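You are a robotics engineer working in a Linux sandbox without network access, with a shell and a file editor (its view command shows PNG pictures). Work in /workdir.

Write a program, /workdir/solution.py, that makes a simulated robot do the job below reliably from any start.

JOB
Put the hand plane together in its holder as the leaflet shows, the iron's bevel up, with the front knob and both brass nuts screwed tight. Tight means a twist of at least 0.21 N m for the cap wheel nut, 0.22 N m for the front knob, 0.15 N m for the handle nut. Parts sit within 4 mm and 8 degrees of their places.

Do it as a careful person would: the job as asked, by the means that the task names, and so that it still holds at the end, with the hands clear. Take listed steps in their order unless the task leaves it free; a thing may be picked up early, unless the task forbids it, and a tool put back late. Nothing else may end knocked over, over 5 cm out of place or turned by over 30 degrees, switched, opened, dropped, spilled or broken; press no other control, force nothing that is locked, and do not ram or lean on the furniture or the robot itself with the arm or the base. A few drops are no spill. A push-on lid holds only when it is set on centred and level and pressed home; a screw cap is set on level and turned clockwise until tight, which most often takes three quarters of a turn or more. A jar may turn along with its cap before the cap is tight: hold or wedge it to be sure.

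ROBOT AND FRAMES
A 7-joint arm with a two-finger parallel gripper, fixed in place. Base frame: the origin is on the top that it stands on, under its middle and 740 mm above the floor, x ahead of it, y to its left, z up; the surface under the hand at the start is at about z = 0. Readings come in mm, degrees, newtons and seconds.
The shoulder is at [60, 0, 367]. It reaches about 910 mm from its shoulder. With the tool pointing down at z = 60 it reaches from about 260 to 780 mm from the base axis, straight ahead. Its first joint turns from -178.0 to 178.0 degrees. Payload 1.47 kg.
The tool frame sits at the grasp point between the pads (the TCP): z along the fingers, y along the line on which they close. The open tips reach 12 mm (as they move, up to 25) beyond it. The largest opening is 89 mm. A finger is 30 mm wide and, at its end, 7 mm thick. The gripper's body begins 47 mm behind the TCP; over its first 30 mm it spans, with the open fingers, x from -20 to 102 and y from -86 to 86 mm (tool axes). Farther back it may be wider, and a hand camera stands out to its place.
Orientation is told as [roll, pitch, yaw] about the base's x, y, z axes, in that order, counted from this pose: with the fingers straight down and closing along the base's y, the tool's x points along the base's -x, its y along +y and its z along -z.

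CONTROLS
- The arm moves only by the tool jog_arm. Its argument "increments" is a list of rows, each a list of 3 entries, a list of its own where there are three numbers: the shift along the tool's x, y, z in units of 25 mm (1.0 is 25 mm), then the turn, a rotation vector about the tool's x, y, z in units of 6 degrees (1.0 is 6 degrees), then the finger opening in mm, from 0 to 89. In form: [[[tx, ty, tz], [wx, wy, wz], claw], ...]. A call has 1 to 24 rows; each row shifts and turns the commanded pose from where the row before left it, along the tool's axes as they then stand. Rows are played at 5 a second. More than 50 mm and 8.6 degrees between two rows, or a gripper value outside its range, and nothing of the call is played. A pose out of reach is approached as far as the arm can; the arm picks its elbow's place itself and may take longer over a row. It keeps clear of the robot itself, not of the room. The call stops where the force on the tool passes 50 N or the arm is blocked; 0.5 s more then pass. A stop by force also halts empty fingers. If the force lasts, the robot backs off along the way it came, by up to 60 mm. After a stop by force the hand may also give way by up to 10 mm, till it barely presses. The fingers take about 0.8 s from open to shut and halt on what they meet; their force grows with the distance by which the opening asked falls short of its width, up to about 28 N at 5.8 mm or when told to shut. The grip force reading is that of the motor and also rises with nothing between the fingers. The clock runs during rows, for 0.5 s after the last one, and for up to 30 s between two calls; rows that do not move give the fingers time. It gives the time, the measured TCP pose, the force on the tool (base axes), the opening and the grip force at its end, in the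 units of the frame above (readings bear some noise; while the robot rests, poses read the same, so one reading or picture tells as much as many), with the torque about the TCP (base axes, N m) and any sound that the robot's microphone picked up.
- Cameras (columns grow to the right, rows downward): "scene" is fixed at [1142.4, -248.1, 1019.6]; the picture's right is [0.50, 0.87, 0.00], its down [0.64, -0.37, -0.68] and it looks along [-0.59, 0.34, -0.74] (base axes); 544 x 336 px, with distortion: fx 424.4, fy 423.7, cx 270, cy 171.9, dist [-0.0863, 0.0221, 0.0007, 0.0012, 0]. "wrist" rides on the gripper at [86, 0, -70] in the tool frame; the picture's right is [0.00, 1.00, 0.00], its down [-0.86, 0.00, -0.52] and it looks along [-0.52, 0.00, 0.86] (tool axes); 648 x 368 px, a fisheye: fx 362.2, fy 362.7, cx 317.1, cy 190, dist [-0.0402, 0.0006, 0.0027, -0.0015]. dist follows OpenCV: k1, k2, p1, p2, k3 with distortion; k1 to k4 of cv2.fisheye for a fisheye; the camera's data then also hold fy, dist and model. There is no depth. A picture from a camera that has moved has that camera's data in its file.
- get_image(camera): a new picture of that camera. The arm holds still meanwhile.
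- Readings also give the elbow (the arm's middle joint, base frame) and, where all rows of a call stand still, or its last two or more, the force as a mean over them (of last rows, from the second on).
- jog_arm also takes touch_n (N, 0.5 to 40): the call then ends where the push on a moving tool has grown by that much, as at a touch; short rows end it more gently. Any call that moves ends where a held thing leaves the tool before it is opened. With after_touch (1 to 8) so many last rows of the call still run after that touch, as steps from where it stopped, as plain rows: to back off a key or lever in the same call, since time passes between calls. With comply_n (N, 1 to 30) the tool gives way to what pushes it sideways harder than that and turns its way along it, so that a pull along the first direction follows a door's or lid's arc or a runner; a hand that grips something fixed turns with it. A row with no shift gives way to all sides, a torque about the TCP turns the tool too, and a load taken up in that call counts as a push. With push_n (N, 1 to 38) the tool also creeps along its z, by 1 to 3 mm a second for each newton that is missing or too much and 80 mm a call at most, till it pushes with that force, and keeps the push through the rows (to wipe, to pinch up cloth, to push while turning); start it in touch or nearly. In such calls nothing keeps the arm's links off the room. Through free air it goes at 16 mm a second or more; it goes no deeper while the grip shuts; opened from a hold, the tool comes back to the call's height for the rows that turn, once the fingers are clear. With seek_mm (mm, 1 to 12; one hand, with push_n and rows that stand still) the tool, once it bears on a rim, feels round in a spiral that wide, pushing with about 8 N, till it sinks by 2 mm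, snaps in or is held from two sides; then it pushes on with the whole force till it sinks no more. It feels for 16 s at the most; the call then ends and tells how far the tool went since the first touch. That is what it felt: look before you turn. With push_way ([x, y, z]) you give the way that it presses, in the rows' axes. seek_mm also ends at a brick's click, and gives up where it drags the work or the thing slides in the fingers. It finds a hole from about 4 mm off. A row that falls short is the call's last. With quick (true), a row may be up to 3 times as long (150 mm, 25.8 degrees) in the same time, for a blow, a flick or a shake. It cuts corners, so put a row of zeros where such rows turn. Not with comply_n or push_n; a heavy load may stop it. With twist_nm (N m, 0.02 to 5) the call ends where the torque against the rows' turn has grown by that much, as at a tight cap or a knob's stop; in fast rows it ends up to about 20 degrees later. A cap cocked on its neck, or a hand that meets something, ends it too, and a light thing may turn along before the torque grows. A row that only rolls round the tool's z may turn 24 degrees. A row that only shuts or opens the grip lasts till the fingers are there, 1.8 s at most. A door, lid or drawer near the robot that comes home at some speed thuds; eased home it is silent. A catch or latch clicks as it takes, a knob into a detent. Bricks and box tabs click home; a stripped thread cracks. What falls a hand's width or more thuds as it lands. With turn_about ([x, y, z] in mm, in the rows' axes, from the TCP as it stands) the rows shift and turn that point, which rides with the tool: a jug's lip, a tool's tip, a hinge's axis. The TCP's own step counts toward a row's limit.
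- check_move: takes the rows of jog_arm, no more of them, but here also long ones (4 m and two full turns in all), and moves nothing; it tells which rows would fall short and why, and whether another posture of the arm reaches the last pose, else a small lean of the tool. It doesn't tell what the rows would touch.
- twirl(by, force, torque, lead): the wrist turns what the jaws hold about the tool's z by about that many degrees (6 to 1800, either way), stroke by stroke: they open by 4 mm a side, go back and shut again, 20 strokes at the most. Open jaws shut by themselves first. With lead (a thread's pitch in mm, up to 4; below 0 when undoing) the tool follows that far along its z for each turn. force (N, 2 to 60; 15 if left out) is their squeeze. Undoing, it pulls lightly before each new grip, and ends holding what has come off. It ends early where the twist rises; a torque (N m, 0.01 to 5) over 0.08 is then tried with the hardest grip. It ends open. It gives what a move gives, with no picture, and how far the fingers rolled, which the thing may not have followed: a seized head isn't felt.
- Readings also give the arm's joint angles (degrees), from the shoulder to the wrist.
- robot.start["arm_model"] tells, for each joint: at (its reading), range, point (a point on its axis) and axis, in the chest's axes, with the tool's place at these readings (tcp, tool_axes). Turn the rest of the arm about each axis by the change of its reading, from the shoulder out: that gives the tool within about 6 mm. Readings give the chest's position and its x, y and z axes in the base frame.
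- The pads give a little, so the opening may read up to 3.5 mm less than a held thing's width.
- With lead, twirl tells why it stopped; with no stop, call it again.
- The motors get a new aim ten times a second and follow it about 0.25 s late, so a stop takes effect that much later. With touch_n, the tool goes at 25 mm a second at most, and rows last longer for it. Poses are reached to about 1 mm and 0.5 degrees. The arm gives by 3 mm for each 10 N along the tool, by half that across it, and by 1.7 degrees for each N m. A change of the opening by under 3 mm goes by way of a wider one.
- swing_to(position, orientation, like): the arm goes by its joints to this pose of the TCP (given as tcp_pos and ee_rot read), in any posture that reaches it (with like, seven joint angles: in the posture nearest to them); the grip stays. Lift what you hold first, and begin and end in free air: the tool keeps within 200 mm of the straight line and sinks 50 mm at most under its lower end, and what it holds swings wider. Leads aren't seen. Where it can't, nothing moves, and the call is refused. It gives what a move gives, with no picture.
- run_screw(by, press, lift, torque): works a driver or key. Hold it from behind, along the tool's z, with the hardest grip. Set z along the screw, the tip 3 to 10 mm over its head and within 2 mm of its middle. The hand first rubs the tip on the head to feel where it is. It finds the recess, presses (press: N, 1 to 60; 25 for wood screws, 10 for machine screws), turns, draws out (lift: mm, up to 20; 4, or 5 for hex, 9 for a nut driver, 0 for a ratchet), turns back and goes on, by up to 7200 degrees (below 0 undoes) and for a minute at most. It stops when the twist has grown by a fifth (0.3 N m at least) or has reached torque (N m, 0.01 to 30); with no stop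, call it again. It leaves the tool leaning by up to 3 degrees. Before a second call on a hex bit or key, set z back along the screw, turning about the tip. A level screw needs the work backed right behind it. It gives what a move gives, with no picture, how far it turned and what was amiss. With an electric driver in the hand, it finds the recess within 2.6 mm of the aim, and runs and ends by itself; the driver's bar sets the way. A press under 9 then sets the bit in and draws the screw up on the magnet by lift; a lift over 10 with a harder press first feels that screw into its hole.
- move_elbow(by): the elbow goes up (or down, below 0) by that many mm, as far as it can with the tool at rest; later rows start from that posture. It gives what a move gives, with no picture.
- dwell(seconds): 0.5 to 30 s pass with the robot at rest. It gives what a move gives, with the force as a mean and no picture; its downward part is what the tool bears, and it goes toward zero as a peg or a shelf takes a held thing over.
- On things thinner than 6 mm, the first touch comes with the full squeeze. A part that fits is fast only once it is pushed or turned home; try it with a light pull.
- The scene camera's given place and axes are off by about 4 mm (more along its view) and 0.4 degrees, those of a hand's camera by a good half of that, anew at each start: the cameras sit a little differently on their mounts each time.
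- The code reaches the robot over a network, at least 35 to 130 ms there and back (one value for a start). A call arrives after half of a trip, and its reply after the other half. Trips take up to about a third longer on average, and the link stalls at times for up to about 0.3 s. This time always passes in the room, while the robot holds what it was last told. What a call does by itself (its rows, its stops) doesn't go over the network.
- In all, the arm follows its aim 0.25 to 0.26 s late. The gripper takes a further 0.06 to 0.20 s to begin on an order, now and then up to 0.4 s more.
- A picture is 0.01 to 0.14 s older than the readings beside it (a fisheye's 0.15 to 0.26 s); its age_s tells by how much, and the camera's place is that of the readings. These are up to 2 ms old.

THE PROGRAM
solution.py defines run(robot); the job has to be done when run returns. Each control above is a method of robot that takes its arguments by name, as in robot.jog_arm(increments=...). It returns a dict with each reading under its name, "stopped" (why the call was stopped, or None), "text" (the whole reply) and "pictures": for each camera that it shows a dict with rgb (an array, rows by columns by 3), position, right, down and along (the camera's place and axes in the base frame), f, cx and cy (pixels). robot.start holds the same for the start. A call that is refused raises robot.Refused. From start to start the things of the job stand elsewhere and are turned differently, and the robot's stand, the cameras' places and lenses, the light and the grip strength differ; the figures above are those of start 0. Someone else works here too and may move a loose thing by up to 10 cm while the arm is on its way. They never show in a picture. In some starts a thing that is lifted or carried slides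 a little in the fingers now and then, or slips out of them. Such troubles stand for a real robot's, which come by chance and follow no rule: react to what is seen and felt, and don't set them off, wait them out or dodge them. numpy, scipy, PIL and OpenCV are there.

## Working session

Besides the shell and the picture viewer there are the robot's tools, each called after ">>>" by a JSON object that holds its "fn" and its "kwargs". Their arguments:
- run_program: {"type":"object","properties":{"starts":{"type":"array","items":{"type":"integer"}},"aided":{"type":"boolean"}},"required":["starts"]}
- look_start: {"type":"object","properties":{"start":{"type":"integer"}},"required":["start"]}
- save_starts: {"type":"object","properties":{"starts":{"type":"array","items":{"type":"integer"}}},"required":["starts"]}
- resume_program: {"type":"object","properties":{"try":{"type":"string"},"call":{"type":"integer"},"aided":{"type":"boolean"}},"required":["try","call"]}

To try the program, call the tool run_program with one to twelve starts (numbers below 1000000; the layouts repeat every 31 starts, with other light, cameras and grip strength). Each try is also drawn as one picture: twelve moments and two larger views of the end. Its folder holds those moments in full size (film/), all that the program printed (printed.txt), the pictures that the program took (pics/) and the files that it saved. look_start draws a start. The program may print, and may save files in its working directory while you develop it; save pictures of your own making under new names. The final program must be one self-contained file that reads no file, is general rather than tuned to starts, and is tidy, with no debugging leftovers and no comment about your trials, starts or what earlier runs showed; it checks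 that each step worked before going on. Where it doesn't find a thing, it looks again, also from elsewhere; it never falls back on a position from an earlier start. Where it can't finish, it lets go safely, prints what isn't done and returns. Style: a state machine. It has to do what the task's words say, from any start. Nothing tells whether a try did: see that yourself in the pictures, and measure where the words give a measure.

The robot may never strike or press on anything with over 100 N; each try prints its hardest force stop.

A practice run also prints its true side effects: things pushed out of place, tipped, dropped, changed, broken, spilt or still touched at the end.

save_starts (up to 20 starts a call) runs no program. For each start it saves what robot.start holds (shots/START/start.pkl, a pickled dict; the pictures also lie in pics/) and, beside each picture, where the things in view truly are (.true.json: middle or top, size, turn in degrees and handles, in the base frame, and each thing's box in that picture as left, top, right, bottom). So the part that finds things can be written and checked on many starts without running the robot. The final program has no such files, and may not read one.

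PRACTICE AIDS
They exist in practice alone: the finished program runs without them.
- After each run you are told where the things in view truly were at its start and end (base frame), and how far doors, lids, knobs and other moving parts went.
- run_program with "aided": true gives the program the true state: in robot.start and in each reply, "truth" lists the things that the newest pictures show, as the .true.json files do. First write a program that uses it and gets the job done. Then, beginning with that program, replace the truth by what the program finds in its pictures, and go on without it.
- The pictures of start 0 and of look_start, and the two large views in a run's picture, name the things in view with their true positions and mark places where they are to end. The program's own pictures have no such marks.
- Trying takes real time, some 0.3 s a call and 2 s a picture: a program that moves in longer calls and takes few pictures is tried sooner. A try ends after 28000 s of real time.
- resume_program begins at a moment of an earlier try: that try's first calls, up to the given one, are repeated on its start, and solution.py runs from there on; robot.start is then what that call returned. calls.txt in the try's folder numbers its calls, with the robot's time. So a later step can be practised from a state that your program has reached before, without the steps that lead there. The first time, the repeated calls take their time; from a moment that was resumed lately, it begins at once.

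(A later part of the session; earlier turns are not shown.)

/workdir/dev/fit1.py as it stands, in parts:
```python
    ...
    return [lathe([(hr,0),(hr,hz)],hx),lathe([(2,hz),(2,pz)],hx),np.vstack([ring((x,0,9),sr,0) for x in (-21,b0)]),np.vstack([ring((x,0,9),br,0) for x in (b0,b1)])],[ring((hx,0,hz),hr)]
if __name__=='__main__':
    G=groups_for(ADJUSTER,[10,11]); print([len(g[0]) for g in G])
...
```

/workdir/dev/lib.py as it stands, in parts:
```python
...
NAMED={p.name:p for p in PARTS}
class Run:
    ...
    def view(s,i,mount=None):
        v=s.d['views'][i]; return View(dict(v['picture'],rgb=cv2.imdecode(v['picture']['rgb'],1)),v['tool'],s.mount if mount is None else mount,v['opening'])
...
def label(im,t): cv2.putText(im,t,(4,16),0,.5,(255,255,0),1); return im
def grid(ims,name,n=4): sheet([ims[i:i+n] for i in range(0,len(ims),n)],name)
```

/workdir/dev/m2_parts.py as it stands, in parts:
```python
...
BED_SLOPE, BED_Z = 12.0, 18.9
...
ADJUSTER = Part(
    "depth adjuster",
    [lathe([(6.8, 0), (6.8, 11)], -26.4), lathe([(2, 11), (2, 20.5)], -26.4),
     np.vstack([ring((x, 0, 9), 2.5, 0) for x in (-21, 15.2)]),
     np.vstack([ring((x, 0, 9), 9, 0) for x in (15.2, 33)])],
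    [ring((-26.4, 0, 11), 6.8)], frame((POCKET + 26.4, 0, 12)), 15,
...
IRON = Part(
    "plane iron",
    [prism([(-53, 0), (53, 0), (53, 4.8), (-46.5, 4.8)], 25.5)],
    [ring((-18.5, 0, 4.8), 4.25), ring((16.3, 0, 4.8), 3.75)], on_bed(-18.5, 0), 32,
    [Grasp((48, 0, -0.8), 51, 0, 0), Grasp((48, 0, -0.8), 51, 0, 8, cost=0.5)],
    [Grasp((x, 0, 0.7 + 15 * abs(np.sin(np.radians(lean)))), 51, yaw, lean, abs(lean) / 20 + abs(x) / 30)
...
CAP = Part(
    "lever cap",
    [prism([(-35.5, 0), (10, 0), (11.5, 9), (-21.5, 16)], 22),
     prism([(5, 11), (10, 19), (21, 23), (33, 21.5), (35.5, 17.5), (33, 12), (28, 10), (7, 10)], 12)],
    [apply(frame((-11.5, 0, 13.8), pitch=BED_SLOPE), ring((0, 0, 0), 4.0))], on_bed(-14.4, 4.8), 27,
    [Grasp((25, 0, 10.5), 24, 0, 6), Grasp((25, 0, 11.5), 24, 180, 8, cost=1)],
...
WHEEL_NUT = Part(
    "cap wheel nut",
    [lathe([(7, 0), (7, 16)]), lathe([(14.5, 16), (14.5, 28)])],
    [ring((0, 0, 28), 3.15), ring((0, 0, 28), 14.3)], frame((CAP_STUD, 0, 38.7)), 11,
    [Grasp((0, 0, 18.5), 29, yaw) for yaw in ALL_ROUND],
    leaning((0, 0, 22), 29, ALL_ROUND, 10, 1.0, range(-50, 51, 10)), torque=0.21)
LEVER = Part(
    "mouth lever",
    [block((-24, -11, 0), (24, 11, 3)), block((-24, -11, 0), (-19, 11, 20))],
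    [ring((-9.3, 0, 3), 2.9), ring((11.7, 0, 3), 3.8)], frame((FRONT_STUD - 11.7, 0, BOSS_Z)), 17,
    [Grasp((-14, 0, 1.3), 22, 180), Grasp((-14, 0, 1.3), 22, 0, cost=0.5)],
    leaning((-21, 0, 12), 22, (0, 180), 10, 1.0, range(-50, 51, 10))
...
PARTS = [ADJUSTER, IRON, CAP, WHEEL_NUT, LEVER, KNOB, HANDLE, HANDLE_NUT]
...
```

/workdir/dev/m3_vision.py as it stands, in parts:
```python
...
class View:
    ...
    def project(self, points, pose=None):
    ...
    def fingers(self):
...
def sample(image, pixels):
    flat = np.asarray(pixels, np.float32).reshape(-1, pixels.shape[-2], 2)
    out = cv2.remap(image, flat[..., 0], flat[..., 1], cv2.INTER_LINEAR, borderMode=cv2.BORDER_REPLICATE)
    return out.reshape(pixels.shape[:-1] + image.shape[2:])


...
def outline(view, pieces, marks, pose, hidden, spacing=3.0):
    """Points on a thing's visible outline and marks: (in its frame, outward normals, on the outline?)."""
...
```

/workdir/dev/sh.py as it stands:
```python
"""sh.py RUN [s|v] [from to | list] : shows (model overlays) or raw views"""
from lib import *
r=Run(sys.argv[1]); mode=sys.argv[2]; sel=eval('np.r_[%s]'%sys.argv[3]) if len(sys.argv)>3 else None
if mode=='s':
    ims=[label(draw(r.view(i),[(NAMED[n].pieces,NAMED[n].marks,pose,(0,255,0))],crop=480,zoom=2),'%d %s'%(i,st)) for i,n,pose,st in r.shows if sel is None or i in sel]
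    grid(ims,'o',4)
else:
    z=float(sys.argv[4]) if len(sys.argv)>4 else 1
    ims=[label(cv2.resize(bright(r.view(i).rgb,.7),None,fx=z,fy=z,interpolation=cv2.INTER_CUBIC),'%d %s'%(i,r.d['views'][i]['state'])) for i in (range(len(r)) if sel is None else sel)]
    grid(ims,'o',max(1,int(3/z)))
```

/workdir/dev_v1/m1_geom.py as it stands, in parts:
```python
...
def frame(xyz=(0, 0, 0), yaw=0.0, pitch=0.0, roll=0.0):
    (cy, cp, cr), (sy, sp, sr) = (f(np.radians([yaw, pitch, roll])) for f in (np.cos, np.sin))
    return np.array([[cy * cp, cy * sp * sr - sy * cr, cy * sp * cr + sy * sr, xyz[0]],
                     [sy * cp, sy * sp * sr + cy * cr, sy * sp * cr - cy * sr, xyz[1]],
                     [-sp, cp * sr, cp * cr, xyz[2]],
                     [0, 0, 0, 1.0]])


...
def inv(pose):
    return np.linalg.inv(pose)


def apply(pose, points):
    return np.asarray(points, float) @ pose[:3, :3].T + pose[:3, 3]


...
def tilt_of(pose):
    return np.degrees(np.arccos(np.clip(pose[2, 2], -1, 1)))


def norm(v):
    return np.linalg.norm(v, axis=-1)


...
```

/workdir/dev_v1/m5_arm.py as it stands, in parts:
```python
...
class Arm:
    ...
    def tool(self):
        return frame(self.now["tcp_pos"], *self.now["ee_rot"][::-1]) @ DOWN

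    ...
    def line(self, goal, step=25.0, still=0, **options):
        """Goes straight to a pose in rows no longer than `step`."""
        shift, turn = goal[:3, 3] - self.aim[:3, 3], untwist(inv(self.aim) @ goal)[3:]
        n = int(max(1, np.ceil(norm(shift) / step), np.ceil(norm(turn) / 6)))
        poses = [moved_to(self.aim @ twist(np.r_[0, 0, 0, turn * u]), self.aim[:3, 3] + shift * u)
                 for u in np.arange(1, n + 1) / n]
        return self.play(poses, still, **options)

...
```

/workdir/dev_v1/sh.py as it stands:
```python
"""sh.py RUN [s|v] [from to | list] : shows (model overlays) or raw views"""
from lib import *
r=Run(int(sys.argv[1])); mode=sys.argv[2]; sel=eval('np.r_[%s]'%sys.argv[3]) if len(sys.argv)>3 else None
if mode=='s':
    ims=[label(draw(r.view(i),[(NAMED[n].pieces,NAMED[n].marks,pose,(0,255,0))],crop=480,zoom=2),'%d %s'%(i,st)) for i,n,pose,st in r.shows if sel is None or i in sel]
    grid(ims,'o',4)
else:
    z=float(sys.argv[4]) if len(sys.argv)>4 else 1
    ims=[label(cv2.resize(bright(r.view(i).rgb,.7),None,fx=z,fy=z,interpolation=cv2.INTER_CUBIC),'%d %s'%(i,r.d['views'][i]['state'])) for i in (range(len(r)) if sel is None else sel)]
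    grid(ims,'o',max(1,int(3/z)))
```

```bash
cd /workdir/runs; for s in 4 18 23; do echo == $s; grep -v "stopped\|stock" 019_start$s/printed.txt | cut -c1-100 | awk '/pick lever cap/{n++} n>=1' | head -28; done
```

```text
== 4
[277 t=379 v52] pick lever cap
      truth lever cap [165.0, 523.0, 10.0] -28.0 12 [-14.0, 35.0]
   located [165.6  522.84] -28.07 0.86
   gripped 24.20 27.90 [0.6, 0.1, 0.4] [-0.33  0.12  0.04 -0.1  -0.2   0.03]
      truth-held [-0.7  0.  -1.5] yaw 0 tilt 12/0
   in hand [ 0.55  0.11 -0.36 -0.02 -1.14 -0.01] 0.82 24.20
   bias [-0.55 -0.11  0.37  0.02  1.14  0.01]
   lifted 24.20 [-0.08, 0.14, -1.78]
[286 t=390 v54] carry lever cap
[288 t=395 v54] insert lever cap
      truth-held [-0.  -0.4 -1.3] yaw 0 tilt 0/12
   in hand [ 0.33 -0.08 -0.54  0.02 -0.44 -0.01] 0.73 24.20
   lowered [-0.06 -0.11  0.56] [-0.4, 0.5, -1.0]
      truth-held [ 0.2  0.3 -0.6] yaw -0 tilt 0/12
   in hand [-1.3  -0.12  0.98  0.01 -2.73 -0.02] 0.49 24.20
   lowered [-0.9  -0.35  2.31] [-1.3, 0.7, -1.5]
   lowered [-0.9  -0.55  2.41] [-1.0, -0.9, -2.2]
      truth-held [ 2.  -0.3 -2.5] yaw 0 tilt 3/12
   in hand [ 0.01  0.07 -0.   -0.03  0.11 -0.02] 0.53 24.20
   lowered [ 0.4   0.25 25.71] [0.4, 0.2, -1.8]
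   lowered [ 0.6   0.35 25.51] [0.1, 0.3, -2.3]
      truth-held [ 2.3 -0.2 -1.5] yaw 0 tilt 3/12
   in hand [-0.38 -0.11  1.36  0.03  4.77  0.02] 0.68 24.20
   lowered [-0.07 -0.27 28.3 ] [0.0, -0.6, -1.9]
      truth-held [ 2.2  0.4 -3.3] yaw -0 tilt 2/12
   in hand [-0.08 -0.03  0.17  0.    0.34  0.03] 0.68 24.20
   lowered [ 0.33  1.03 28.1 ] [-0.2, 0.5, -1.2]
   lowered [-0.07  0.53 26.7 ] [-0.3, -0.6, -1.9]
== 18
[111 t=164 v28] pick lever cap
      truth lever cap [183.0, 390.0, 10.0] -28.0 12 [-14.0, 35.0]
   located [183.67 389.47] -27.73 0.84
   gripped 24.00 27.70 [-0.4, 0.3, -0.3] [ 0.75 -0.17 -0.25 -0.03 -0.3   0.27]
      truth-held [-0.7  0.6 -1.5] yaw 0 tilt 12/0
   in hand [-0.05  0.03  0.06 -0.   -0.55 -0.03] 0.79 24.00
   bias [ 0.05 -0.03 -0.07  0.    0.55  0.03]
   lifted 24.00 [0.02, -0.08, -1.76]
[125 t=179 v30] carry lever cap
[127 t=183 v30] insert lever cap
      truth-held [-0.6 -0.1 -0.8] yaw 0 tilt 0/12
   in hand [ 0.07  0.05 -1.65  0.    1.51  0.01] 0.75 24.00
   lowered [0.54 0.6  0.11] [0.8, -1.3, -2.1]
      truth-held [-1.2  0.3 -0.2] yaw 0 tilt 2/12
   in hand [-1.34  0.23  2.91 -0.03 -0.96 -0.07] 0.45 24.00
   lowered [ 0.16  0.12 15.51] [0.2, -0.4, -2.0]
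   lowered [0.06 0.72 1.71] [-1.1, -0.3, 0.1]
   lowered [-0.04  0.42  1.81] [-1.1, -0.1, -1.6]
      truth-held [ 1.5 -0.6 -2. ] yaw 0 tilt 0/12
   in hand [-0.25  0.01  0.56  0.01  1.45 -0.  ] 0.56 24.00
   lowered [-1.21  0.63 27.2 ] [0.0, 0.2, -0.7]
   lowered [-1.31  0.43 27.  ] [-1.1, 0.4, 0.0]
      truth-held [ 1.5 -0.4 -2.1] yaw -0 tilt 2/12
   in hand [-0.1  -0.18  0.3   0.03  0.28  0.1 ] 0.72 24.00
   lowered [-0.31 -0.77 16.5 ] [-1.1, -1.6, -2.1]
   lowered [-0.41 -0.47  3.1 ] [0.0, 0.4, -2.7]
   lowered [-0.41 -0.77  3.  ] [0.4, -0.2, -2.0]
      truth-held [ 0.9 -0.3 -2.2] yaw -0 tilt 2/12
== 23
[271 t=341 v47] pick lever cap
      truth lever cap [782.0, 124.0, 10.0] -132.0 12 [-14.0, 35.0]
   located [782.6  124.29] -131.63 0.83
   gripped 24.10 27.90 [-0.3, 0.3, -0.1] [-0.25  0.34 -0.55  0.3   0.2  -0.03]
      truth-held [ 0.3 -0.2 -1.5] yaw 1 tilt 12/0
   in hand [ 0.32 -0.19 -0.06  0.05 -1.06  0.03] 0.78 24.10
   bias [-0.32  0.19  0.06 -0.05  1.06 -0.03]
   lifted 24.10 [-0.21, -0.14, -1.15]
[279 t=351 v49] carry lever cap
[280 t=354 v49] insert lever cap
      truth-held [-0.4 -0.6 -0.7] yaw 0 tilt 0/12
   in hand [ 0.6  -0.01 -0.75  0.01 -0.76 -0.02] 0.72 24.10
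   lowered [ 0.53 -0.07 22.53] [-0.1, -0.6, -1.7]
   lowered [ 0.39 -0.21 22.63] [-0.7, -0.1, -1.3]
      truth-held [ 0.1 -0.2 -0.7] yaw 0 tilt 1/12
   in hand [-2.23 -0.15  3.01  0.02  3.35  0.07] 0.70 24.10
   lowered [-0.89 -0.12  3.96] [-0.1, 1.7, -1.8]
   lowered [-0.75 -0.26  3.16] [0.9, 0.6, -0.2]
      truth-held [-1.6 -2.3 -2.3] yaw -0 tilt 2/12
   in hand [ 0.43  0.04 -0.98  0.   -5.06 -0.01] 0.53 24.10
   lowered [-0.19 -0.43  1.67] [0.0, 0.5, -0.9]
   lowered [ 0.37 -0.43  1.87] [0.1, 0.6, -2.2]
      truth-held [-1.8 -1.5 -1.9] yaw -0 tilt 3/12
   in hand [-0.07 -0.09  0.25  0.02  1.34 -0.  ] 0.51 24.10
   lowered [-0.34  0.13  1.77] [1.7, 0.2, -0.7]
   lowered [-0.12  0.06  1.77] [-0.6, 0.0, -0.2]
      truth-held [-1.4 -1.6 -1.8] yaw 0 tilt 3/12
   in hand [-0.05 -0.07  0.14  0.01  0.81 -0.  ] 0.46 24.10
```

```bash
cd /workdir/dev; python3 - <<'E'
from lib import *
for n in ('19.18','19.23'):
    r=Run(n); print([(i,v['state'][:3]+' '+v['state'].split()[-1]) for i,v in enumerate(r.d['views']) if i>11 and (i==0 or v['state']!=r.d['views'][i-1]['state'])])
E
python3 sh.py 19.18 v 12,13,14,15,23,24,25,26,29,30,31,32
```

```text
[(12, 'pic adjuster'), (14, 'ins adjuster'), (20, 'rel adjuster'), (21, 'app iron'), (22, 'pic iron'), (24, 'ins iron'), (26, 'rel iron'), (27, 'app cap'), (28, 'pic cap'), (30, 'ins cap'), (45, 'put cap'), (46, 'app cap'), (47, 'pic cap'), (49, 'ins cap'), (64, 'put cap'), (65, 'app cap'), (66, 'pic cap'), (68, 'ins cap')]
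[(12, 'pic adjuster'), (14, 'ins adjuster'), (29, 'put adjuster'), (30, 'app adjuster'), (31, 'pic adjuster'), (33, 'ins adjuster'), (39, 'rel adjuster'), (40, 'app iron'), (41, 'pic iron'), (43, 'ins iron'), (45, 'rel iron'), (46, 'app cap'), (47, 'pic cap'), (49, 'ins cap'), (64, 'put cap'), (65, 'app cap'), (66, 'pic cap'), (68, 'ins cap'), (71, 'rel cap'), (72, 'app nut'), (73, 'pic nut'), (75, 'ins nut'), (78, 'rel nut'), (79, 'app lever'), (80, 'pic lever'), (82, 'ins lever')]
(1484, 1953, 3)
```

View /workdir/pics/o.png

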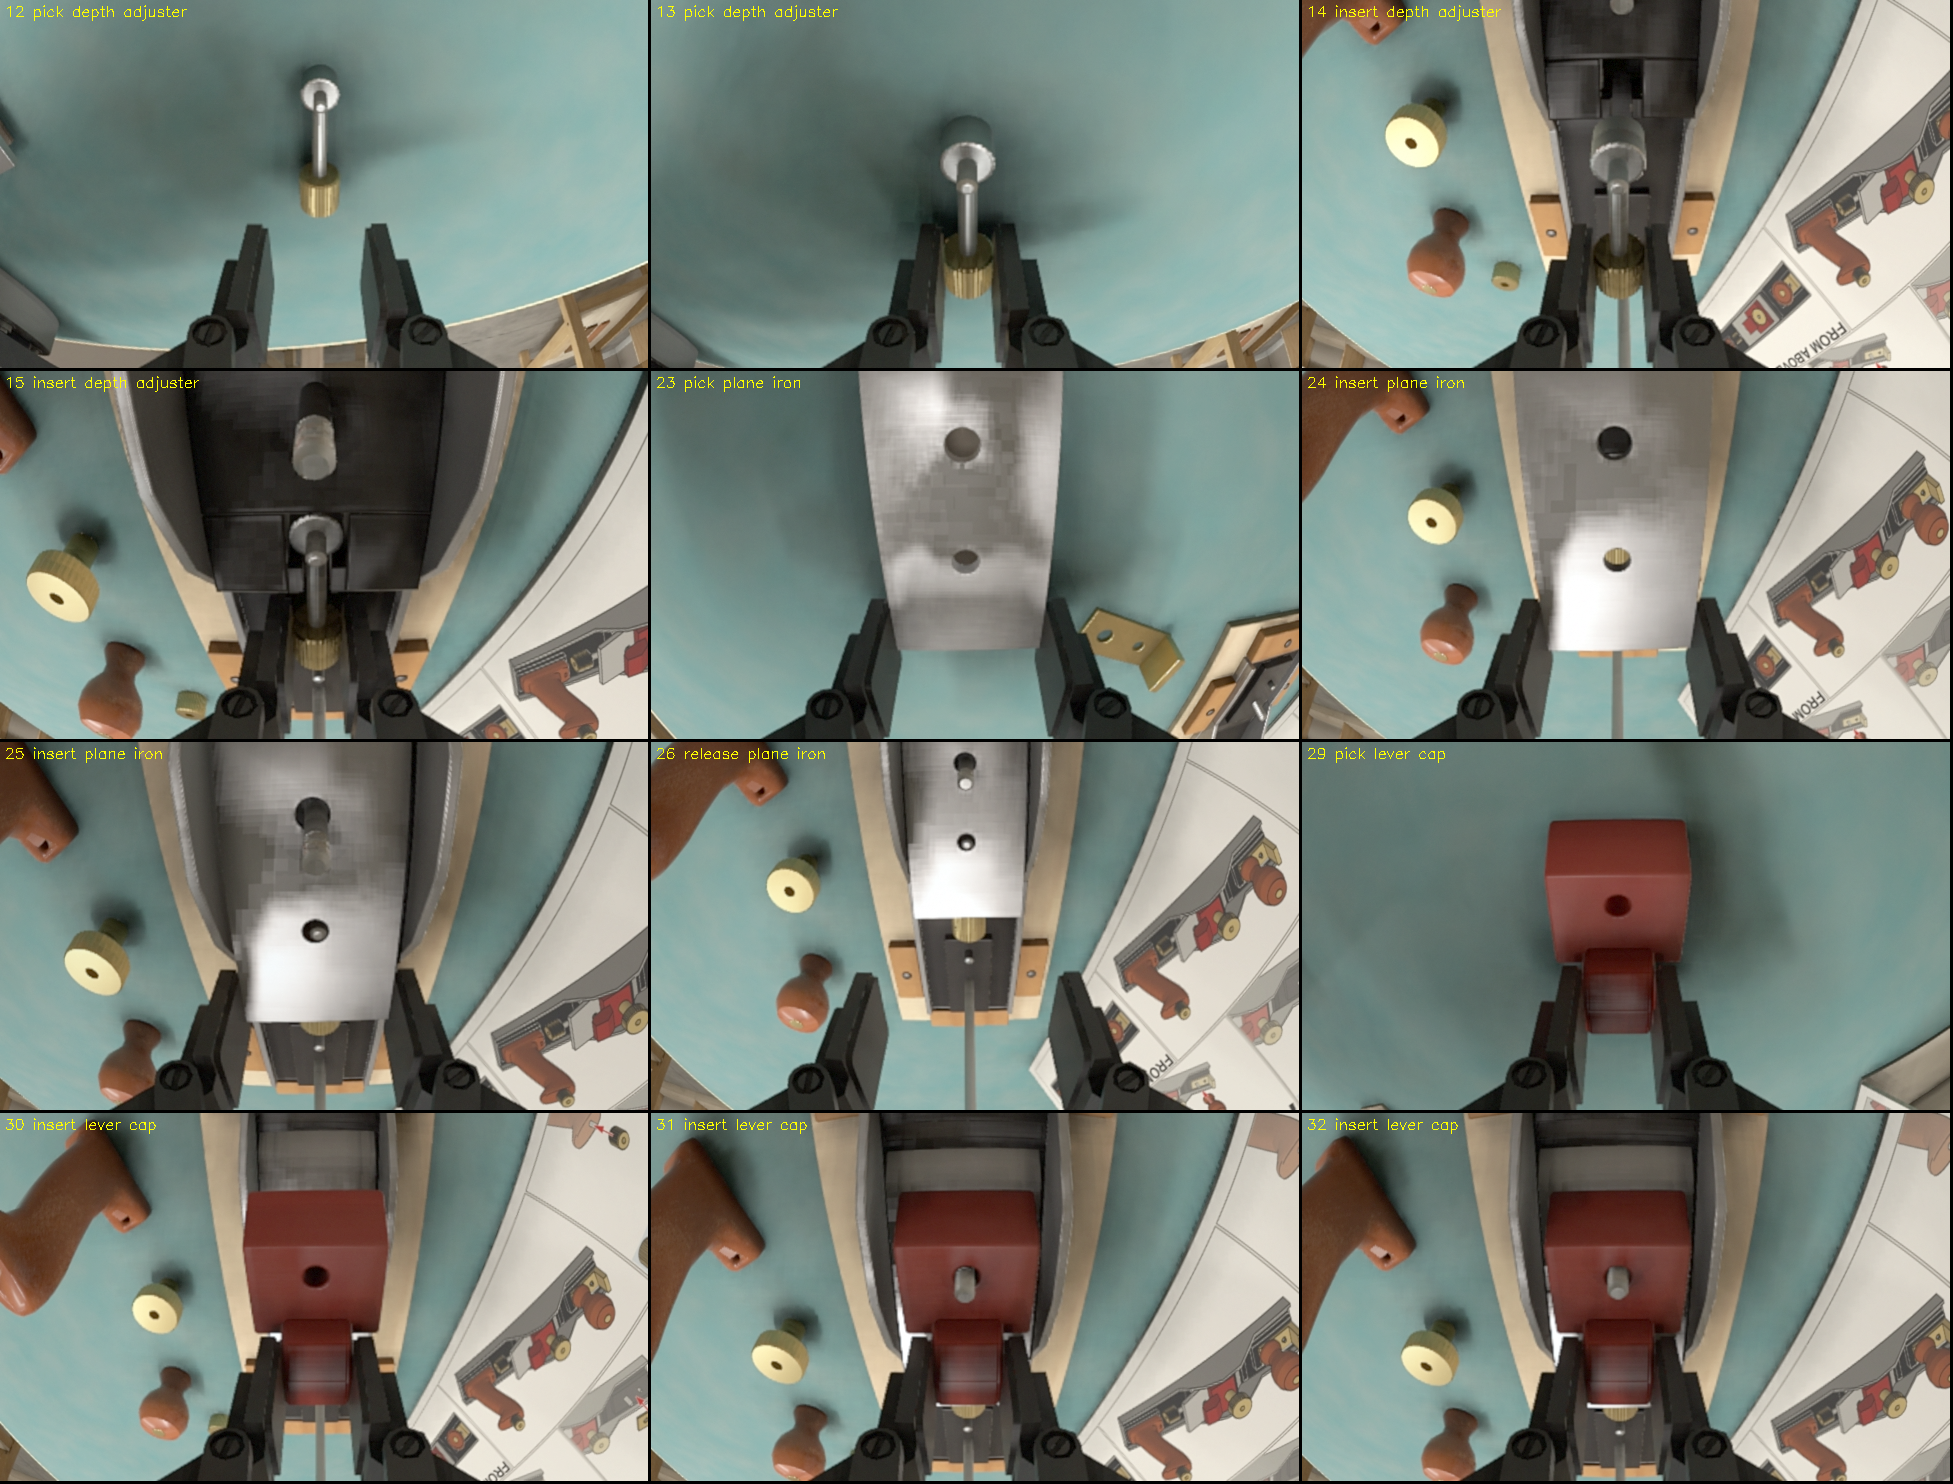

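```bash
cd /workdir/dev; grep -v "stopped\|stock" ../runs/019_start23/printed.txt | cut -c1-100 | awk '/pick cap wheel/{n++} n>=1' | head -52; python3 sh.py 19.23 v 74,75,77,80,81,82,83,84,85
```

```text
[445 t=554 v73] pick cap wheel nut
      truth cap wheel nut [547.0, 160.0, 14.0] -5.0 0 [0.0, 28.0]
   located [546.85 159.76] 0.00 0.88
   gripped 30.30 27.50 [0.2, 0.9, 0.4] [ 0.31  0.37 -0.42  0.2  -0.   -0.2 ]
      truth-held [0.  0.5 0. ] yaw -5 tilt 0/0
   in hand [-0.09 -0.05 -0.6   0.02 -0.75 -0.  ] 0.80 30.30
   bias [ 0.1   0.05  0.6  -0.02  0.75  0.  ]
   lifted 30.30 [0.06, -0.17, -0.87]
[453 t=564 v75] carry cap wheel nut
[454 t=568 v75] insert cap wheel nut
      truth-held [ 0.3 -0.3 -0.5] yaw -5 tilt 1/0
   in hand [-0.28 -0.08 -0.16  0.01  0.22  0.  ] 0.81 30.30
   lowered [-0.03  0.14  3.2 ] [-0.8, -0.8, 0.2]
   lowered [0.04 0.07 3.1 ] [-0.4, 0.1, 0.0]
      truth-held [0.4 0.2 0.1] yaw -5 tilt 1/0
   in hand [-0.19 -0.06 -0.17  0.02  0.02  0.  ] 0.82 30.30
   lowered [ 0.11 -0.43  2.4 ] [-0.6, 0.3, -0.3]
   lowered [ 0.47 -0.64  1.5 ] [-1.2, 0.2, 0.0]
   lowered [ 0.61 -0.5  -0.  ] [0.0, -0.5, 0.5]
      truth-held [ 0.3 -0.5  0.2] yaw -6 tilt 0/0
   in hand [-0.08 -0.06 -0.15  0.04 -0.12  0.  ] 0.82 30.30
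[477 t=590 v78] tighten cap wheel nut
   turned 100.00
[479 t=590 v78] release cap wheel nut
      truth cap wheel nut [588.0, 22.0, 59.0] -6.0 0 [45.0, 73.0]
   seated [ 2.83 -1.12  1.03  0.05 -0.    0.  ] 0.84
[482 t=606 v79] approach mouth lever
   grasp True 180 0.00 [-14.    0.    1.3]
      truth mouth lever [458.0, -236.0, 10.0] -105.0 0 [0.0, 20.0]
   located [ 458.44 -236.52] -105.45 0.89
[484 t=610 v80] pick mouth lever
      truth mouth lever [458.0, -236.0, 10.0] -105.0 0 [0.0, 20.0]
   located [ 458.3  -236.57] -105.24 0.86
   gripped 22.00 27.60 [0.5, -0.2, 1.3] [ 0.33  0.3  -0.39 -0.1   0.1  -0.04]
      truth-held [ 0.   0.5 -0. ] yaw 0 tilt 0/0
   in hand [-0.83  0.09 -1.35 -0.    1.22  0.03] 0.83 22.00
   bias [ 0.8  -0.09  1.36  0.   -1.22 -0.03]
   lifted 22.00 [0.04, 0.07, -0.17]
[497 t=625 v82] carry mouth lever
[498 t=630 v82] insert mouth lever
      truth-held [0.7 0.1 0.4] yaw 0 tilt 1/0
   in hand [ 0.27  0.03  0.3   0.   -0.73  0.02] 0.73 22.00
   lowered [-0.16  0.6  14.8 ] [-0.3, 0.6, 0.4]
   lowered [ 0.06  0.38 14.6 ] [-1.2, -0.4, 0.0]
      truth-held [ 0.2 -0.1  0.4] yaw 0 tilt 1/0
   in hand [ 0.44  0.02  0.43 -0.   -0.66  0.01] 0.82 22.00
   lowered [-0.23  0.24 14.5 ] [-0.6, -0.3, 0.3]
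   lowered [-0.09  0.24 14.4 ] [-0.8, -0.3, 0.7]
      truth-held [ 0.3  0.7 -0.4] yaw 0 tilt 0/0
   in hand [ 0.29  0.02  0.27  0.   -0.49  0.03] 0.82 22.00
   lowered [-0.23  0.38 15.5 ] [-0.5, -0.2, 0.6]
   lowered [-0.58  0.6  15.5 ] [0.2, -0.2, -0.1]
(1113, 1953, 3)
```

View /workdir/pics/o.png

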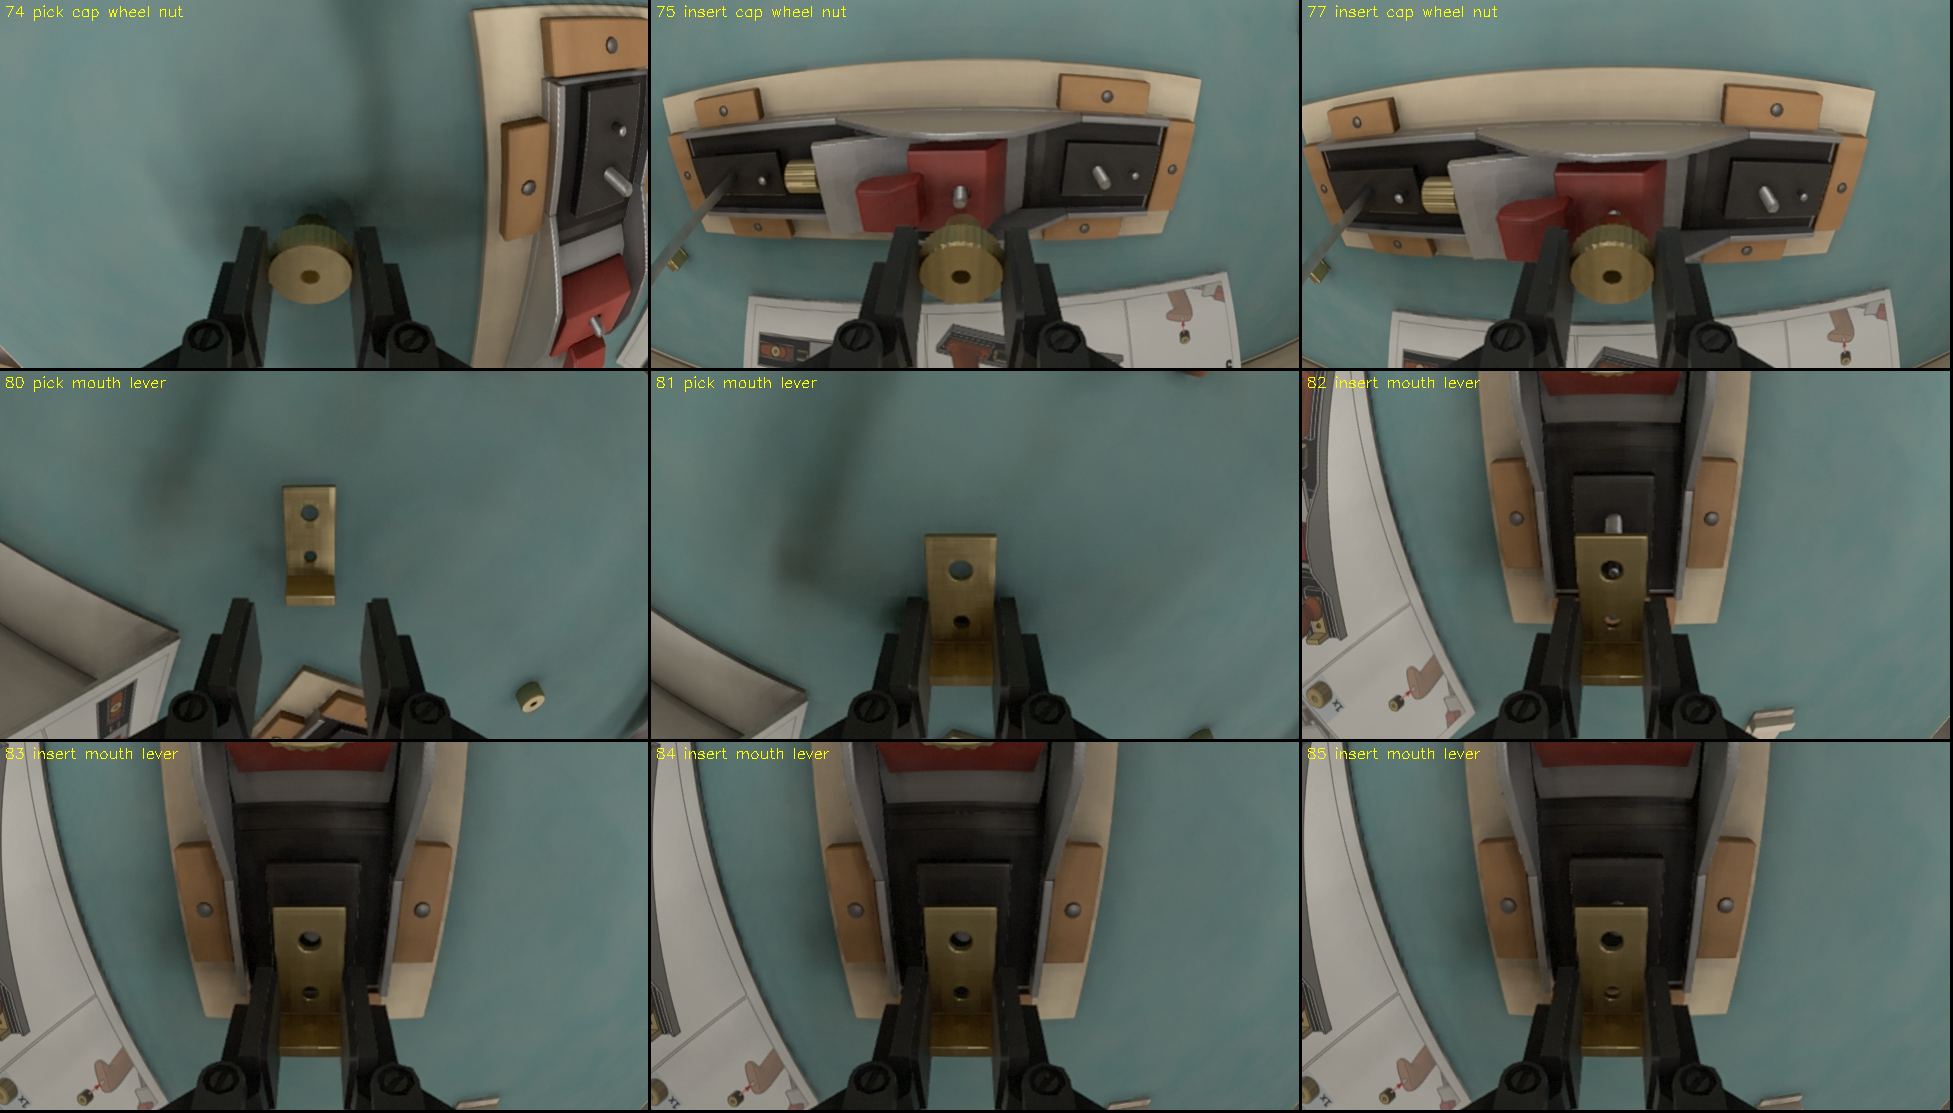

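```bash
cd /workdir/dev; cat >> lib.py <<'E'
import io
def snap(r,call):
    O={p.name:p for p in PARTS}
    class G:
        def __init__(s,k): s.k=k
    class Un(pickle.Unpickler):
        def persistent_load(s,k):
            if '/' in k:
                n,i=k.split('/'); g=O[n].grasps+O[n].fetches; return g[min(int(i),len(g)-1)]
            return O[k]
        def find_class(s,m,n):
            try: return super().find_class(m,n)
            except Exception: return type(n,(),{})
    return Un(io.BytesIO(r.d['snaps'][call])).load()
E
cat > t7.py <<'E'
from lib import *
def gradients(view):
    log=np.log(cv2.GaussianBlur(view.rgb,(0,0),0.8)+25)
    return [cv2.Sobel(log,cv2.CV_32F,*d,scale=1/8) for d in((1,0),(0,1))]
def edge_strength(grad,px,n):
    gx,gy=(sample(g,px) for g in grad)
    across=gx*n[:,:1]+gy*n[:,1:]; along=gy*n[:,:1]-gx*n[:,1:]
    f=lambda c:norm(c-0.6*c.mean(-1,keepdims=True))
    s=np.maximum(f(across)-0.7*f(along),0)
    return s/(s+0.03)
class Track:
    def __init__(s,view,part,held):
        P,n,o=outline(view,part.pieces,part.marks,view.tool@held,view.fingers(),2.0)
        px=view.project(apply(view.tool@held,P)); steps=np.arange(-2,2.01,.25)
        st=edge_strength(gradients(view),px+steps[:,None,None]*n,n)
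        off=steps[(st*np.exp(-.5*(steps[:,None]/4)**2)).argmax(0)]; w=st.max(0)
        k=(w>.15)&(np.abs(off)<2)
        s.P,s.n,s.off,s.w=P[k],n[k],off[k,None]*n[k],w[k]*np.where(o[k],1,1.5)*(np.abs(n[k,1])+.1)
    def score(s,view,helds):
        px=np.array([view.project(apply(view.tool@h,s.P))+s.off for h in helds])
        return edge_strength(gradients(view),px,s.n)@s.w/s.w.sum()
PIN={ADJUSTER:(24,0,9),IRON:(43,0,2.4),CAP:(22,0,17),LEVER:(-14,0,6),WHEEL_NUT:(0,0,23)}
if __name__=='__main__':
  for n in sys.argv[1:]:
    r=Run(n); calls=sorted(r.d['snaps'])
    for i,v in enumerate(r.d['views']):
        if v['state'].startswith('pick') and i+1<len(r) and r.d['views'][i+1]['state'].startswith('insert'):
            part=NAMED[v['state'][5:]]; S=snap(r,[c for c in calls if c>v['call']][0]); held=S['job']['held']
            T=Track(r.view(i),part,held); print(n,part.name,i,len(T.P),'self %.2f'%T.score(r.view(i),[held])[0]); j=i+1
            while j<len(r) and r.d['views'][j]['state'].startswith('insert') and j<i+7:
                V=r.view(j); c=frame(PIN[part]); th=np.arange(-10,25,.25)
                sc=T.score(V,[held@c@frame(pitch=a)@inv(c) for a in th])
                g=[(a,z) for a in np.arange(-10,25,.5) for z in np.arange(-4,4.1,.25)]
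                s2=T.score(V,[held@frame((0,0,z))@c@frame(pitch=a)@inv(c) for a,z in g])
                t=r.d['views'][j]['truth'][part.name]; P=V.tool@held
                far=np.abs(th-th[sc.argmax()])>2.5
                print('   ',j,'pivot %5.2f sc %.2f (2nd %.2f)'%(th[sc.argmax()],sc.max(),sc[far].max()),' 2dof',np.array(g[s2.argmax()]),'%.2f'%s2.max(),' truth tilt',t['tilt'],'rigid tilt %.1f'%tilt_of(P),'dz %.1f'%(t['centre'][2]-apply(P,part.middle)[2])); j+=1
E
python3 t7.py 19.0 19.4 19.18 19.23 | cut -c1-120 | head -110
```

```text
19.0 depth adjuster 13 258 self 0.72
    14 pivot  0.00 sc 0.66 (2nd 0.40)  2dof [0. 0.] 0.66  truth tilt 0 rigid tilt 0.3 dz -0.3
    15 pivot  0.00 sc 0.72 (2nd 0.34)  2dof [0. 0.] 0.72  truth tilt 1 rigid tilt 1.1 dz 0.4
    16 pivot  1.00 sc 0.73 (2nd 0.36)  2dof [1. 0.] 0.73  truth tilt 0 rigid tilt 0.9 dz 0.0
    17 pivot  1.00 sc 0.72 (2nd 0.34)  2dof [1. 0.] 0.72  truth tilt 0 rigid tilt 0.9 dz -0.1
    18 pivot  1.25 sc 0.69 (2nd 0.42)  2dof [ 1.5  -0.25] 0.69  truth tilt 0 rigid tilt 1.0 dz 0.2
    19 pivot 13.00 sc 0.65 (2nd 0.33)  2dof [12.5  0.5] 0.67  truth tilt 11 rigid tilt 1.1 dz 5.9
19.0 depth adjuster 32 263 self 0.75
    33 pivot  0.00 sc 0.70 (2nd 0.37)  2dof [0. 0.] 0.70  truth tilt 0 rigid tilt 0.1 dz -0.3
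    34 pivot  6.75 sc 0.66 (2nd 0.32)  2dof [6.   0.75] 0.67  truth tilt 6 rigid tilt 0.4 dz 3.2
    35 pivot 10.00 sc 0.72 (2nd 0.45)  2dof [9.5 0.5] 0.73  truth tilt 8 rigid tilt 1.0 dz 4.4
    36 pivot 16.75 sc 0.58 (2nd 0.43)  2dof [16.  1.] 0.66  truth tilt 14 rigid tilt 1.8 dz 7.1
    37 pivot 18.25 sc 0.53 (2nd 0.37)  2dof [17.   1.5] 0.61  truth tilt 12 rigid tilt 5.0 dz 7.2
    38 pivot 23.75 sc 0.52 (2nd 0.43)  2dof [22.5  1.5] 0.55  truth tilt 17 rigid tilt 5.5 dz 10.4
19.0 depth adjuster 51 263 self 0.75
    52 pivot  0.00 sc 0.70 (2nd 0.42)  2dof [ 0.5 -0.5] 0.71  truth tilt 0 rigid tilt 0.0 dz 0.5
    53 pivot  0.00 sc 0.70 (2nd 0.43)  2dof [0. 0.] 0.70  truth tilt 1 rigid tilt 0.1 dz -0.5
    54 pivot  0.25 sc 0.73 (2nd 0.36)  2dof [0.   0.25] 0.73  truth tilt 0 rigid tilt 0.0 dz -0.2
    55 pivot  0.25 sc 0.70 (2nd 0.45)  2dof [0.   0.25] 0.70  truth tilt 1 rigid tilt 0.5 dz 0.4
19.0 plane iron 61 389 self 0.79
    62 pivot -0.25 sc 0.77 (2nd 0.65)  2dof [ 0.   -0.25] 0.77  truth tilt 12 rigid tilt 11.8 dz 0.3
    63 pivot  0.50 sc 0.76 (2nd 0.65)  2dof [0.5 0. ] 0.76  truth tilt 12 rigid tilt 12.1 dz 0.4
    64 pivot  1.00 sc 0.73 (2nd 0.60)  2dof [1. 0.] 0.73  truth tilt 12 rigid tilt 12.7 dz 0.8
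19.0 lever cap 68 276 self 0.81
    69 pivot  0.25 sc 0.77 (2nd 0.73)  2dof [ 0.5  -0.25] 0.78  truth tilt 0 rigid tilt 12.1 dz -0.5
    70 pivot  0.50 sc 0.71 (2nd 0.66)  2dof [ 0.5  -0.75] 0.73  truth tilt 0 rigid tilt 12.3 dz -0.8
    71 pivot  0.75 sc 0.72 (2nd 0.68)  2dof [ 1.  -0.5] 0.73  truth tilt 4 rigid tilt 8.5 dz -1.1
    72 pivot  1.25 sc 0.77 (2nd 0.72)  2dof [ 1.   -0.25] 0.77  truth tilt 4 rigid tilt 8.6 dz -1.4
    73 pivot  1.00 sc 0.74 (2nd 0.68)  2dof [ 1.   -0.25] 0.74  truth tilt 2 rigid tilt 14.2 dz -0.8
    74 pivot  1.25 sc 0.76 (2nd 0.71)  2dof [ 1.5  -0.25] 0.76  truth tilt 1 rigid tilt 13.0 dz -0.7
19.4 depth adjuster 16 262 self 0.70
    17 pivot  0.00 sc 0.68 (2nd 0.38)  2dof [ 0.5  -0.25] 0.68  truth tilt 1 rigid tilt 0.4 dz 0.3
    18 pivot 11.50 sc 0.66 (2nd 0.34)  2dof [11.   0.5] 0.67  truth tilt 11 rigid tilt 0.3 dz 5.3
    19 pivot 11.50 sc 0.65 (2nd 0.35)  2dof [11.   0.5] 0.65  truth tilt 10 rigid tilt 1.5 dz 5.2
    20 pivot 18.50 sc 0.55 (2nd 0.44)  2dof [17.5  1. ] 0.62  truth tilt 16 rigid tilt 2.0 dz 7.8
    21 pivot 21.75 sc 0.51 (2nd 0.40)  2dof [21.  1.] 0.54  truth tilt 15 rigid tilt 5.0 dz 8.9
    22 pivot 24.25 sc 0.54 (2nd 0.47)  2dof [23.5   0.75] 0.55  truth tilt 18 rigid tilt 4.9 dz 9.9
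19.4 depth adjuster 35 278 self 0.75
    36 pivot  0.00 sc 0.70 (2nd 0.36)  2dof [0. 0.] 0.70  truth tilt 0 rigid tilt 0.2 dz 0.3
    37 pivot  0.50 sc 0.70 (2nd 0.37)  2dof [0.5 0. ] 0.70  truth tilt 0 rigid tilt 0.3 dz -0.4
19.4 plane iron 47 398 self 0.87
    48 pivot  0.00 sc 0.75 (2nd 0.62)  2dof [ 0.5 -0.5] 0.77  truth tilt 12 rigid tilt 11.7 dz 0.4
    49 pivot -0.25 sc 0.74 (2nd 0.60)  2dof [0. 0.] 0.74  truth tilt 12 rigid tilt 12.0 dz 0.1
19.4 lever cap 53 304 self 0.83
    54 pivot  0.50 sc 0.80 (2nd 0.73)  2dof [ 0.5  -0.25] 0.80  truth tilt 0 rigid tilt 12.0 dz -1.3
    55 pivot  1.25 sc 0.72 (2nd 0.68)  2dof [ 1.  -0.5] 0.72  truth tilt 0 rigid tilt 12.0 dz -0.6
    56 pivot  1.00 sc 0.72 (2nd 0.67)  2dof [ 0.5 -0.5] 0.73  truth tilt 3 rigid tilt 9.2 dz -1.8
    57 pivot  1.00 sc 0.79 (2nd 0.74)  2dof [ 1.   -0.25] 0.79  truth tilt 3 rigid tilt 9.3 dz -0.9
    58 pivot  1.00 sc 0.79 (2nd 0.74)  2dof [ 1.   -0.25] 0.79  truth tilt 2 rigid tilt 14.1 dz -1.4
    59 pivot  1.50 sc 0.69 (2nd 0.64)  2dof [ 1.   -0.25] 0.69  truth tilt 2 rigid tilt 14.2 dz -0.9
19.18 depth adjuster 13 262 self 0.78
    14 pivot -0.25 sc 0.63 (2nd 0.43)  2dof [ 0.   -0.25] 0.64  truth tilt 1 rigid tilt 0.3 dz -0.4
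    15 pivot  0.50 sc 0.71 (2nd 0.36)  2dof [0.5 0. ] 0.71  truth tilt 0 rigid tilt 0.6 dz -0.1
    16 pivot  3.00 sc 0.70 (2nd 0.36)  2dof [3. 0.] 0.70  truth tilt 2 rigid tilt 0.7 dz 1.3
    17 pivot  3.25 sc 0.70 (2nd 0.38)  2dof [3.   0.25] 0.70  truth tilt 1 rigid tilt 3.3 dz 2.0
    18 pivot  5.00 sc 0.71 (2nd 0.33)  2dof [4.5 0.5] 0.71  truth tilt 2 rigid tilt 2.5 dz 1.7
    19 pivot  5.25 sc 0.70 (2nd 0.37)  2dof [5.   0.25] 0.70  truth tilt 0 rigid tilt 4.9 dz 2.3
19.18 plane iron 23 313 self 0.75
    24 pivot -2.00 sc 0.77 (2nd 0.70)  2dof [-1.  -0.5] 0.79  truth tilt 13 rigid tilt 11.8 dz -1.4
    25 pivot -1.75 sc 0.76 (2nd 0.64)  2dof [-1.5  -0.25] 0.76  truth tilt 12 rigid tilt 10.6 dz -0.8
19.18 lever cap 29 282 self 0.82
    30 pivot  0.50 sc 0.80 (2nd 0.73)  2dof [ 0.5  -0.25] 0.80  truth tilt 0 rigid tilt 12.0 dz -0.8
    31 pivot  0.75 sc 0.69 (2nd 0.65)  2dof [ 1.  -0.5] 0.71  truth tilt 2 rigid tilt 13.5 dz -1.7
    32 pivot  1.00 sc 0.73 (2nd 0.68)  2dof [ 1.  -0.5] 0.74  truth tilt 0 rigid tilt 12.2 dz -1.0
    33 pivot  0.75 sc 0.79 (2nd 0.74)  2dof [ 1.   -0.25] 0.79  truth tilt 2 rigid tilt 13.8 dz -0.6
    34 pivot  1.75 sc 0.67 (2nd 0.63)  2dof [ 0.5  -0.25] 0.67  truth tilt 2 rigid tilt 13.7 dz -0.6
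    35 pivot  1.50 sc 0.73 (2nd 0.69)  2dof [ 1.5  -0.25] 0.73  truth tilt 2 rigid tilt 10.4 dz -0.9
19.18 lever cap 48 257 self 0.81
    49 pivot  0.25 sc 0.80 (2nd 0.74)  2dof [ 0.5  -0.25] 0.80  truth tilt 0 rigid tilt 12.0 dz -0.6
    50 pivot  1.75 sc 0.70 (2nd 0.65)  2dof [ 2.  -0.5] 0.70  truth tilt 1 rigid tilt 12.7 dz -1.3
    51 pivot  0.25 sc 0.77 (2nd 0.71)  2dof [ 0.5  -0.25] 0.77  truth tilt 3 rigid tilt 9.1 dz -1.1
    52 pivot  0.75 sc 0.79 (2nd 0.74)  2dof [ 1.   -0.25] 0.79  truth tilt 3 rigid tilt 9.5 dz -0.8
    53 pivot  0.25 sc 0.74 (2nd 0.69)  2dof [ 0.  -0.5] 0.75  truth tilt 0 rigid tilt 12.1 dz -0.6
    54 pivot  1.50 sc 0.65 (2nd 0.61)  2dof [ 1.5 -0.5] 0.67  truth tilt 1 rigid tilt 13.7 dz -1.1
19.18 lever cap 67 277 self 0.82
    68 pivot  1.00 sc 0.80 (2nd 0.73)  2dof [ 1.   -0.25] 0.80  truth tilt 0 rigid tilt 12.0 dz -1.1
    69 pivot  2.25 sc 0.73 (2nd 0.69)  2dof [2. 0.] 0.73  truth tilt 1 rigid tilt 11.2 dz -0.8
    70 pivot  1.25 sc 0.71 (2nd 0.67)  2dof [ 1.   -0.75] 0.72  truth tilt 3 rigid tilt 9.0 dz -1.4
    71 pivot  1.25 sc 0.80 (2nd 0.74)  2dof [ 1.5  -0.25] 0.80  truth tilt 3 rigid tilt 9.4 dz -1.2
    72 pivot  1.25 sc 0.80 (2nd 0.74)  2dof [1. 0.] 0.79  truth tilt 1 rigid tilt 13.6 dz -1.2
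    73 pivot  2.00 sc 0.71 (2nd 0.66)  2dof [2. 0.] 0.71  truth tilt 1 rigid tilt 13.3 dz -0.7
19.23 depth adjuster 13 261 self 0.72
    14 pivot  0.00 sc 0.71 (2nd 0.36)  2dof [ 0.5 -0.5] 0.72  truth tilt 1 rigid tilt 0.1 dz 0.5
    15 pivot  7.00 sc 0.62 (2nd 0.36)  2dof [ 7.5  -0.25] 0.63  truth tilt 7 rigid tilt 0.4 dz 3.3
    16 pivot  7.00 sc 0.63 (2nd 0.34)  2dof [7. 0.] 0.63  truth tilt 6 rigid tilt 1.1 dz 3.2
    17 pivot  8.50 sc 0.61 (2nd 0.32)  2dof [8.5 0. ] 0.61  truth tilt 8 rigid tilt 0.6 dz 3.9
    18 pivot 12.25 sc 0.70 (2nd 0.38)  2dof [12.    0.25] 0.70  truth tilt 11 rigid tilt 0.8 dz 5.3
    19 pivot 13.50 sc 0.64 (2nd 0.31)  2dof [13.   0.5] 0.64  truth tilt 11 rigid tilt 2.4 dz 6.0
19.23 depth adjuster 32 273 self 0.73
    33 pivot  0.00 sc 0.70 (2nd 0.35)  2dof [0. 0.] 0.70  truth tilt 0 rigid tilt 0.3 dz 0.5
    34 pivot  0.50 sc 0.67 (2nd 0.39)  2dof [0.5 0. ] 0.67  truth tilt 0 rigid tilt 0.5 dz -0.3
    35 pivot  1.50 sc 0.72 (2nd 0.38)  2dof [1.5 0. ] 0.72  truth tilt 2 rigid tilt 0.6 dz 0.7
    36 pivot  3.25 sc 0.68 (2nd 0.32)  2dof [3.   0.25] 0.68  truth tilt 1 rigid tilt 1.9 dz 1.1
    37 pivot  7.00 sc 0.64 (2nd 0.33)  2dof [7. 0.] 0.64  truth tilt 3 rigid tilt 3.5 dz 2.6
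    38 pivot  7.00 sc 0.65 (2nd 0.36)  2dof [7. 0.] 0.65  truth tilt 1 rigid tilt 5.4 dz 2.5
19.23 plane iron 42 389 self 0.78
    43 pivot  0.25 sc 0.80 (2nd 0.64)  2dof [0. 0.] 0.80  truth tilt 12 rigid tilt 11.8 dz 0.5
    44 pivot  0.00 sc 0.77 (2nd 0.63)  2dof [0. 0.] 0.77  truth tilt 12 rigid tilt 12.1 dz 0.5
19.23 lever cap 48 296 self 0.82
    49 pivot  0.50 sc 0.78 (2nd 0.74)  2dof [0.5 0. ] 0.78  truth tilt 0 rigid tilt 12.1 dz -0.7
    50 pivot  1.50 sc 0.78 (2nd 0.73)  2dof [1.5 0. ] 0.78  truth tilt 1 rigid tilt 11.3 dz -1.3
    51 pivot  0.25 sc 0.73 (2nd 0.69)  2dof [0. 0.] 0.72  truth tilt 2 rigid tilt 14.4 dz -0.4
    52 pivot  1.50 sc 0.76 (2nd 0.72)  2dof [ 0.   -0.75] 0.76  truth tilt 3 rigid tilt 9.6 dz -1.0
    53 pivot  0.50 sc 0.77 (2nd 0.74)  2dof [ 0.5 -0.5] 0.78  truth tilt 3 rigid tilt 9.5 dz -0.9
    54 pivot  1.50 sc 0.76 (2nd 0.72)  2dof [ 1.5 -0.5] 0.76  truth tilt 3 rigid tilt 9.1 dz -1.2
19.23 lever cap 67 294 self 0.83
    68 pivot  0.75 sc 0.79 (2nd 0.72)  2dof [0.5 0. ] 0.79  truth tilt 0 rigid tilt 11.7 dz -1.1
    69 pivot  0.50 sc 0.72 (2nd 0.67)  2dof [0.5 0. ] 0.72  truth tilt 1 rigid tilt 13.4 dz -1.1
    70 pivot  0.75 sc 0.76 (2nd 0.70)  2dof [ 0.5  -0.25] 0.76  truth tilt 0 rigid tilt 12.6 dz -0.7
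19.23 cap wheel nut 74 253 self 0.77
```

```bash
cd /workdir/dev; cat > t8.py <<'E'
from lib import *
def ortho(V,pose,xr,yr,res=.08):
    xs=np.arange(*xr,res); ys=np.arange(yr[1],yr[0],-res)
    g=np.dstack([*np.meshgrid(xs,ys),np.zeros((len(ys),len(xs)))])
    return sample(V.rgb,V.project(apply(pose,g))),xs,ys
ims=[]
for n in ('19.0','19.4','19.18','19.23'):
    r=Run(n); bed=r.plane@frame((0,0,BED_Z+32*np.tan(np.radians(12))),pitch=-12)
    idx=[i for i,v in enumerate(r.d['views']) if v['state'].startswith('insert')][:2]
    for i in idx:
        V=r.view(i); im,xs,ys=ortho(V,bed,(-12,22),(-12,12),.07)
        im=np.uint8(np.clip((im/110)**.8*255,0,255)).copy()
        for x in range(-10,22,5): c=int((x/np.cos(np.radians(12))+12)/.07); cv2.line(im,(c,0),(c,25),(0,255,0),1); cv2.putText(im,str(x),(c+2,38),0,.4,(0,255,0))
        for y in range(-10,11,5): c=int((12-y)/.07); cv2.line(im,(0,c),(25,c),(0,255,0),1)
        q=lambda x,y:(int((x/np.cos(np.radians(12))+12)/.07),int((12-y)/.07))
        for x in (-5.25,9.25):
            for y in(-7.25,7.25): cv2.drawMarker(im,q(x,y),(255,0,0),0,8)
        ims.append(label(im,'%s %d'%(n,i)))
grid(ims,'o',4)
E
python3 t8.py
```

```text
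(692, 1956, 3)
```

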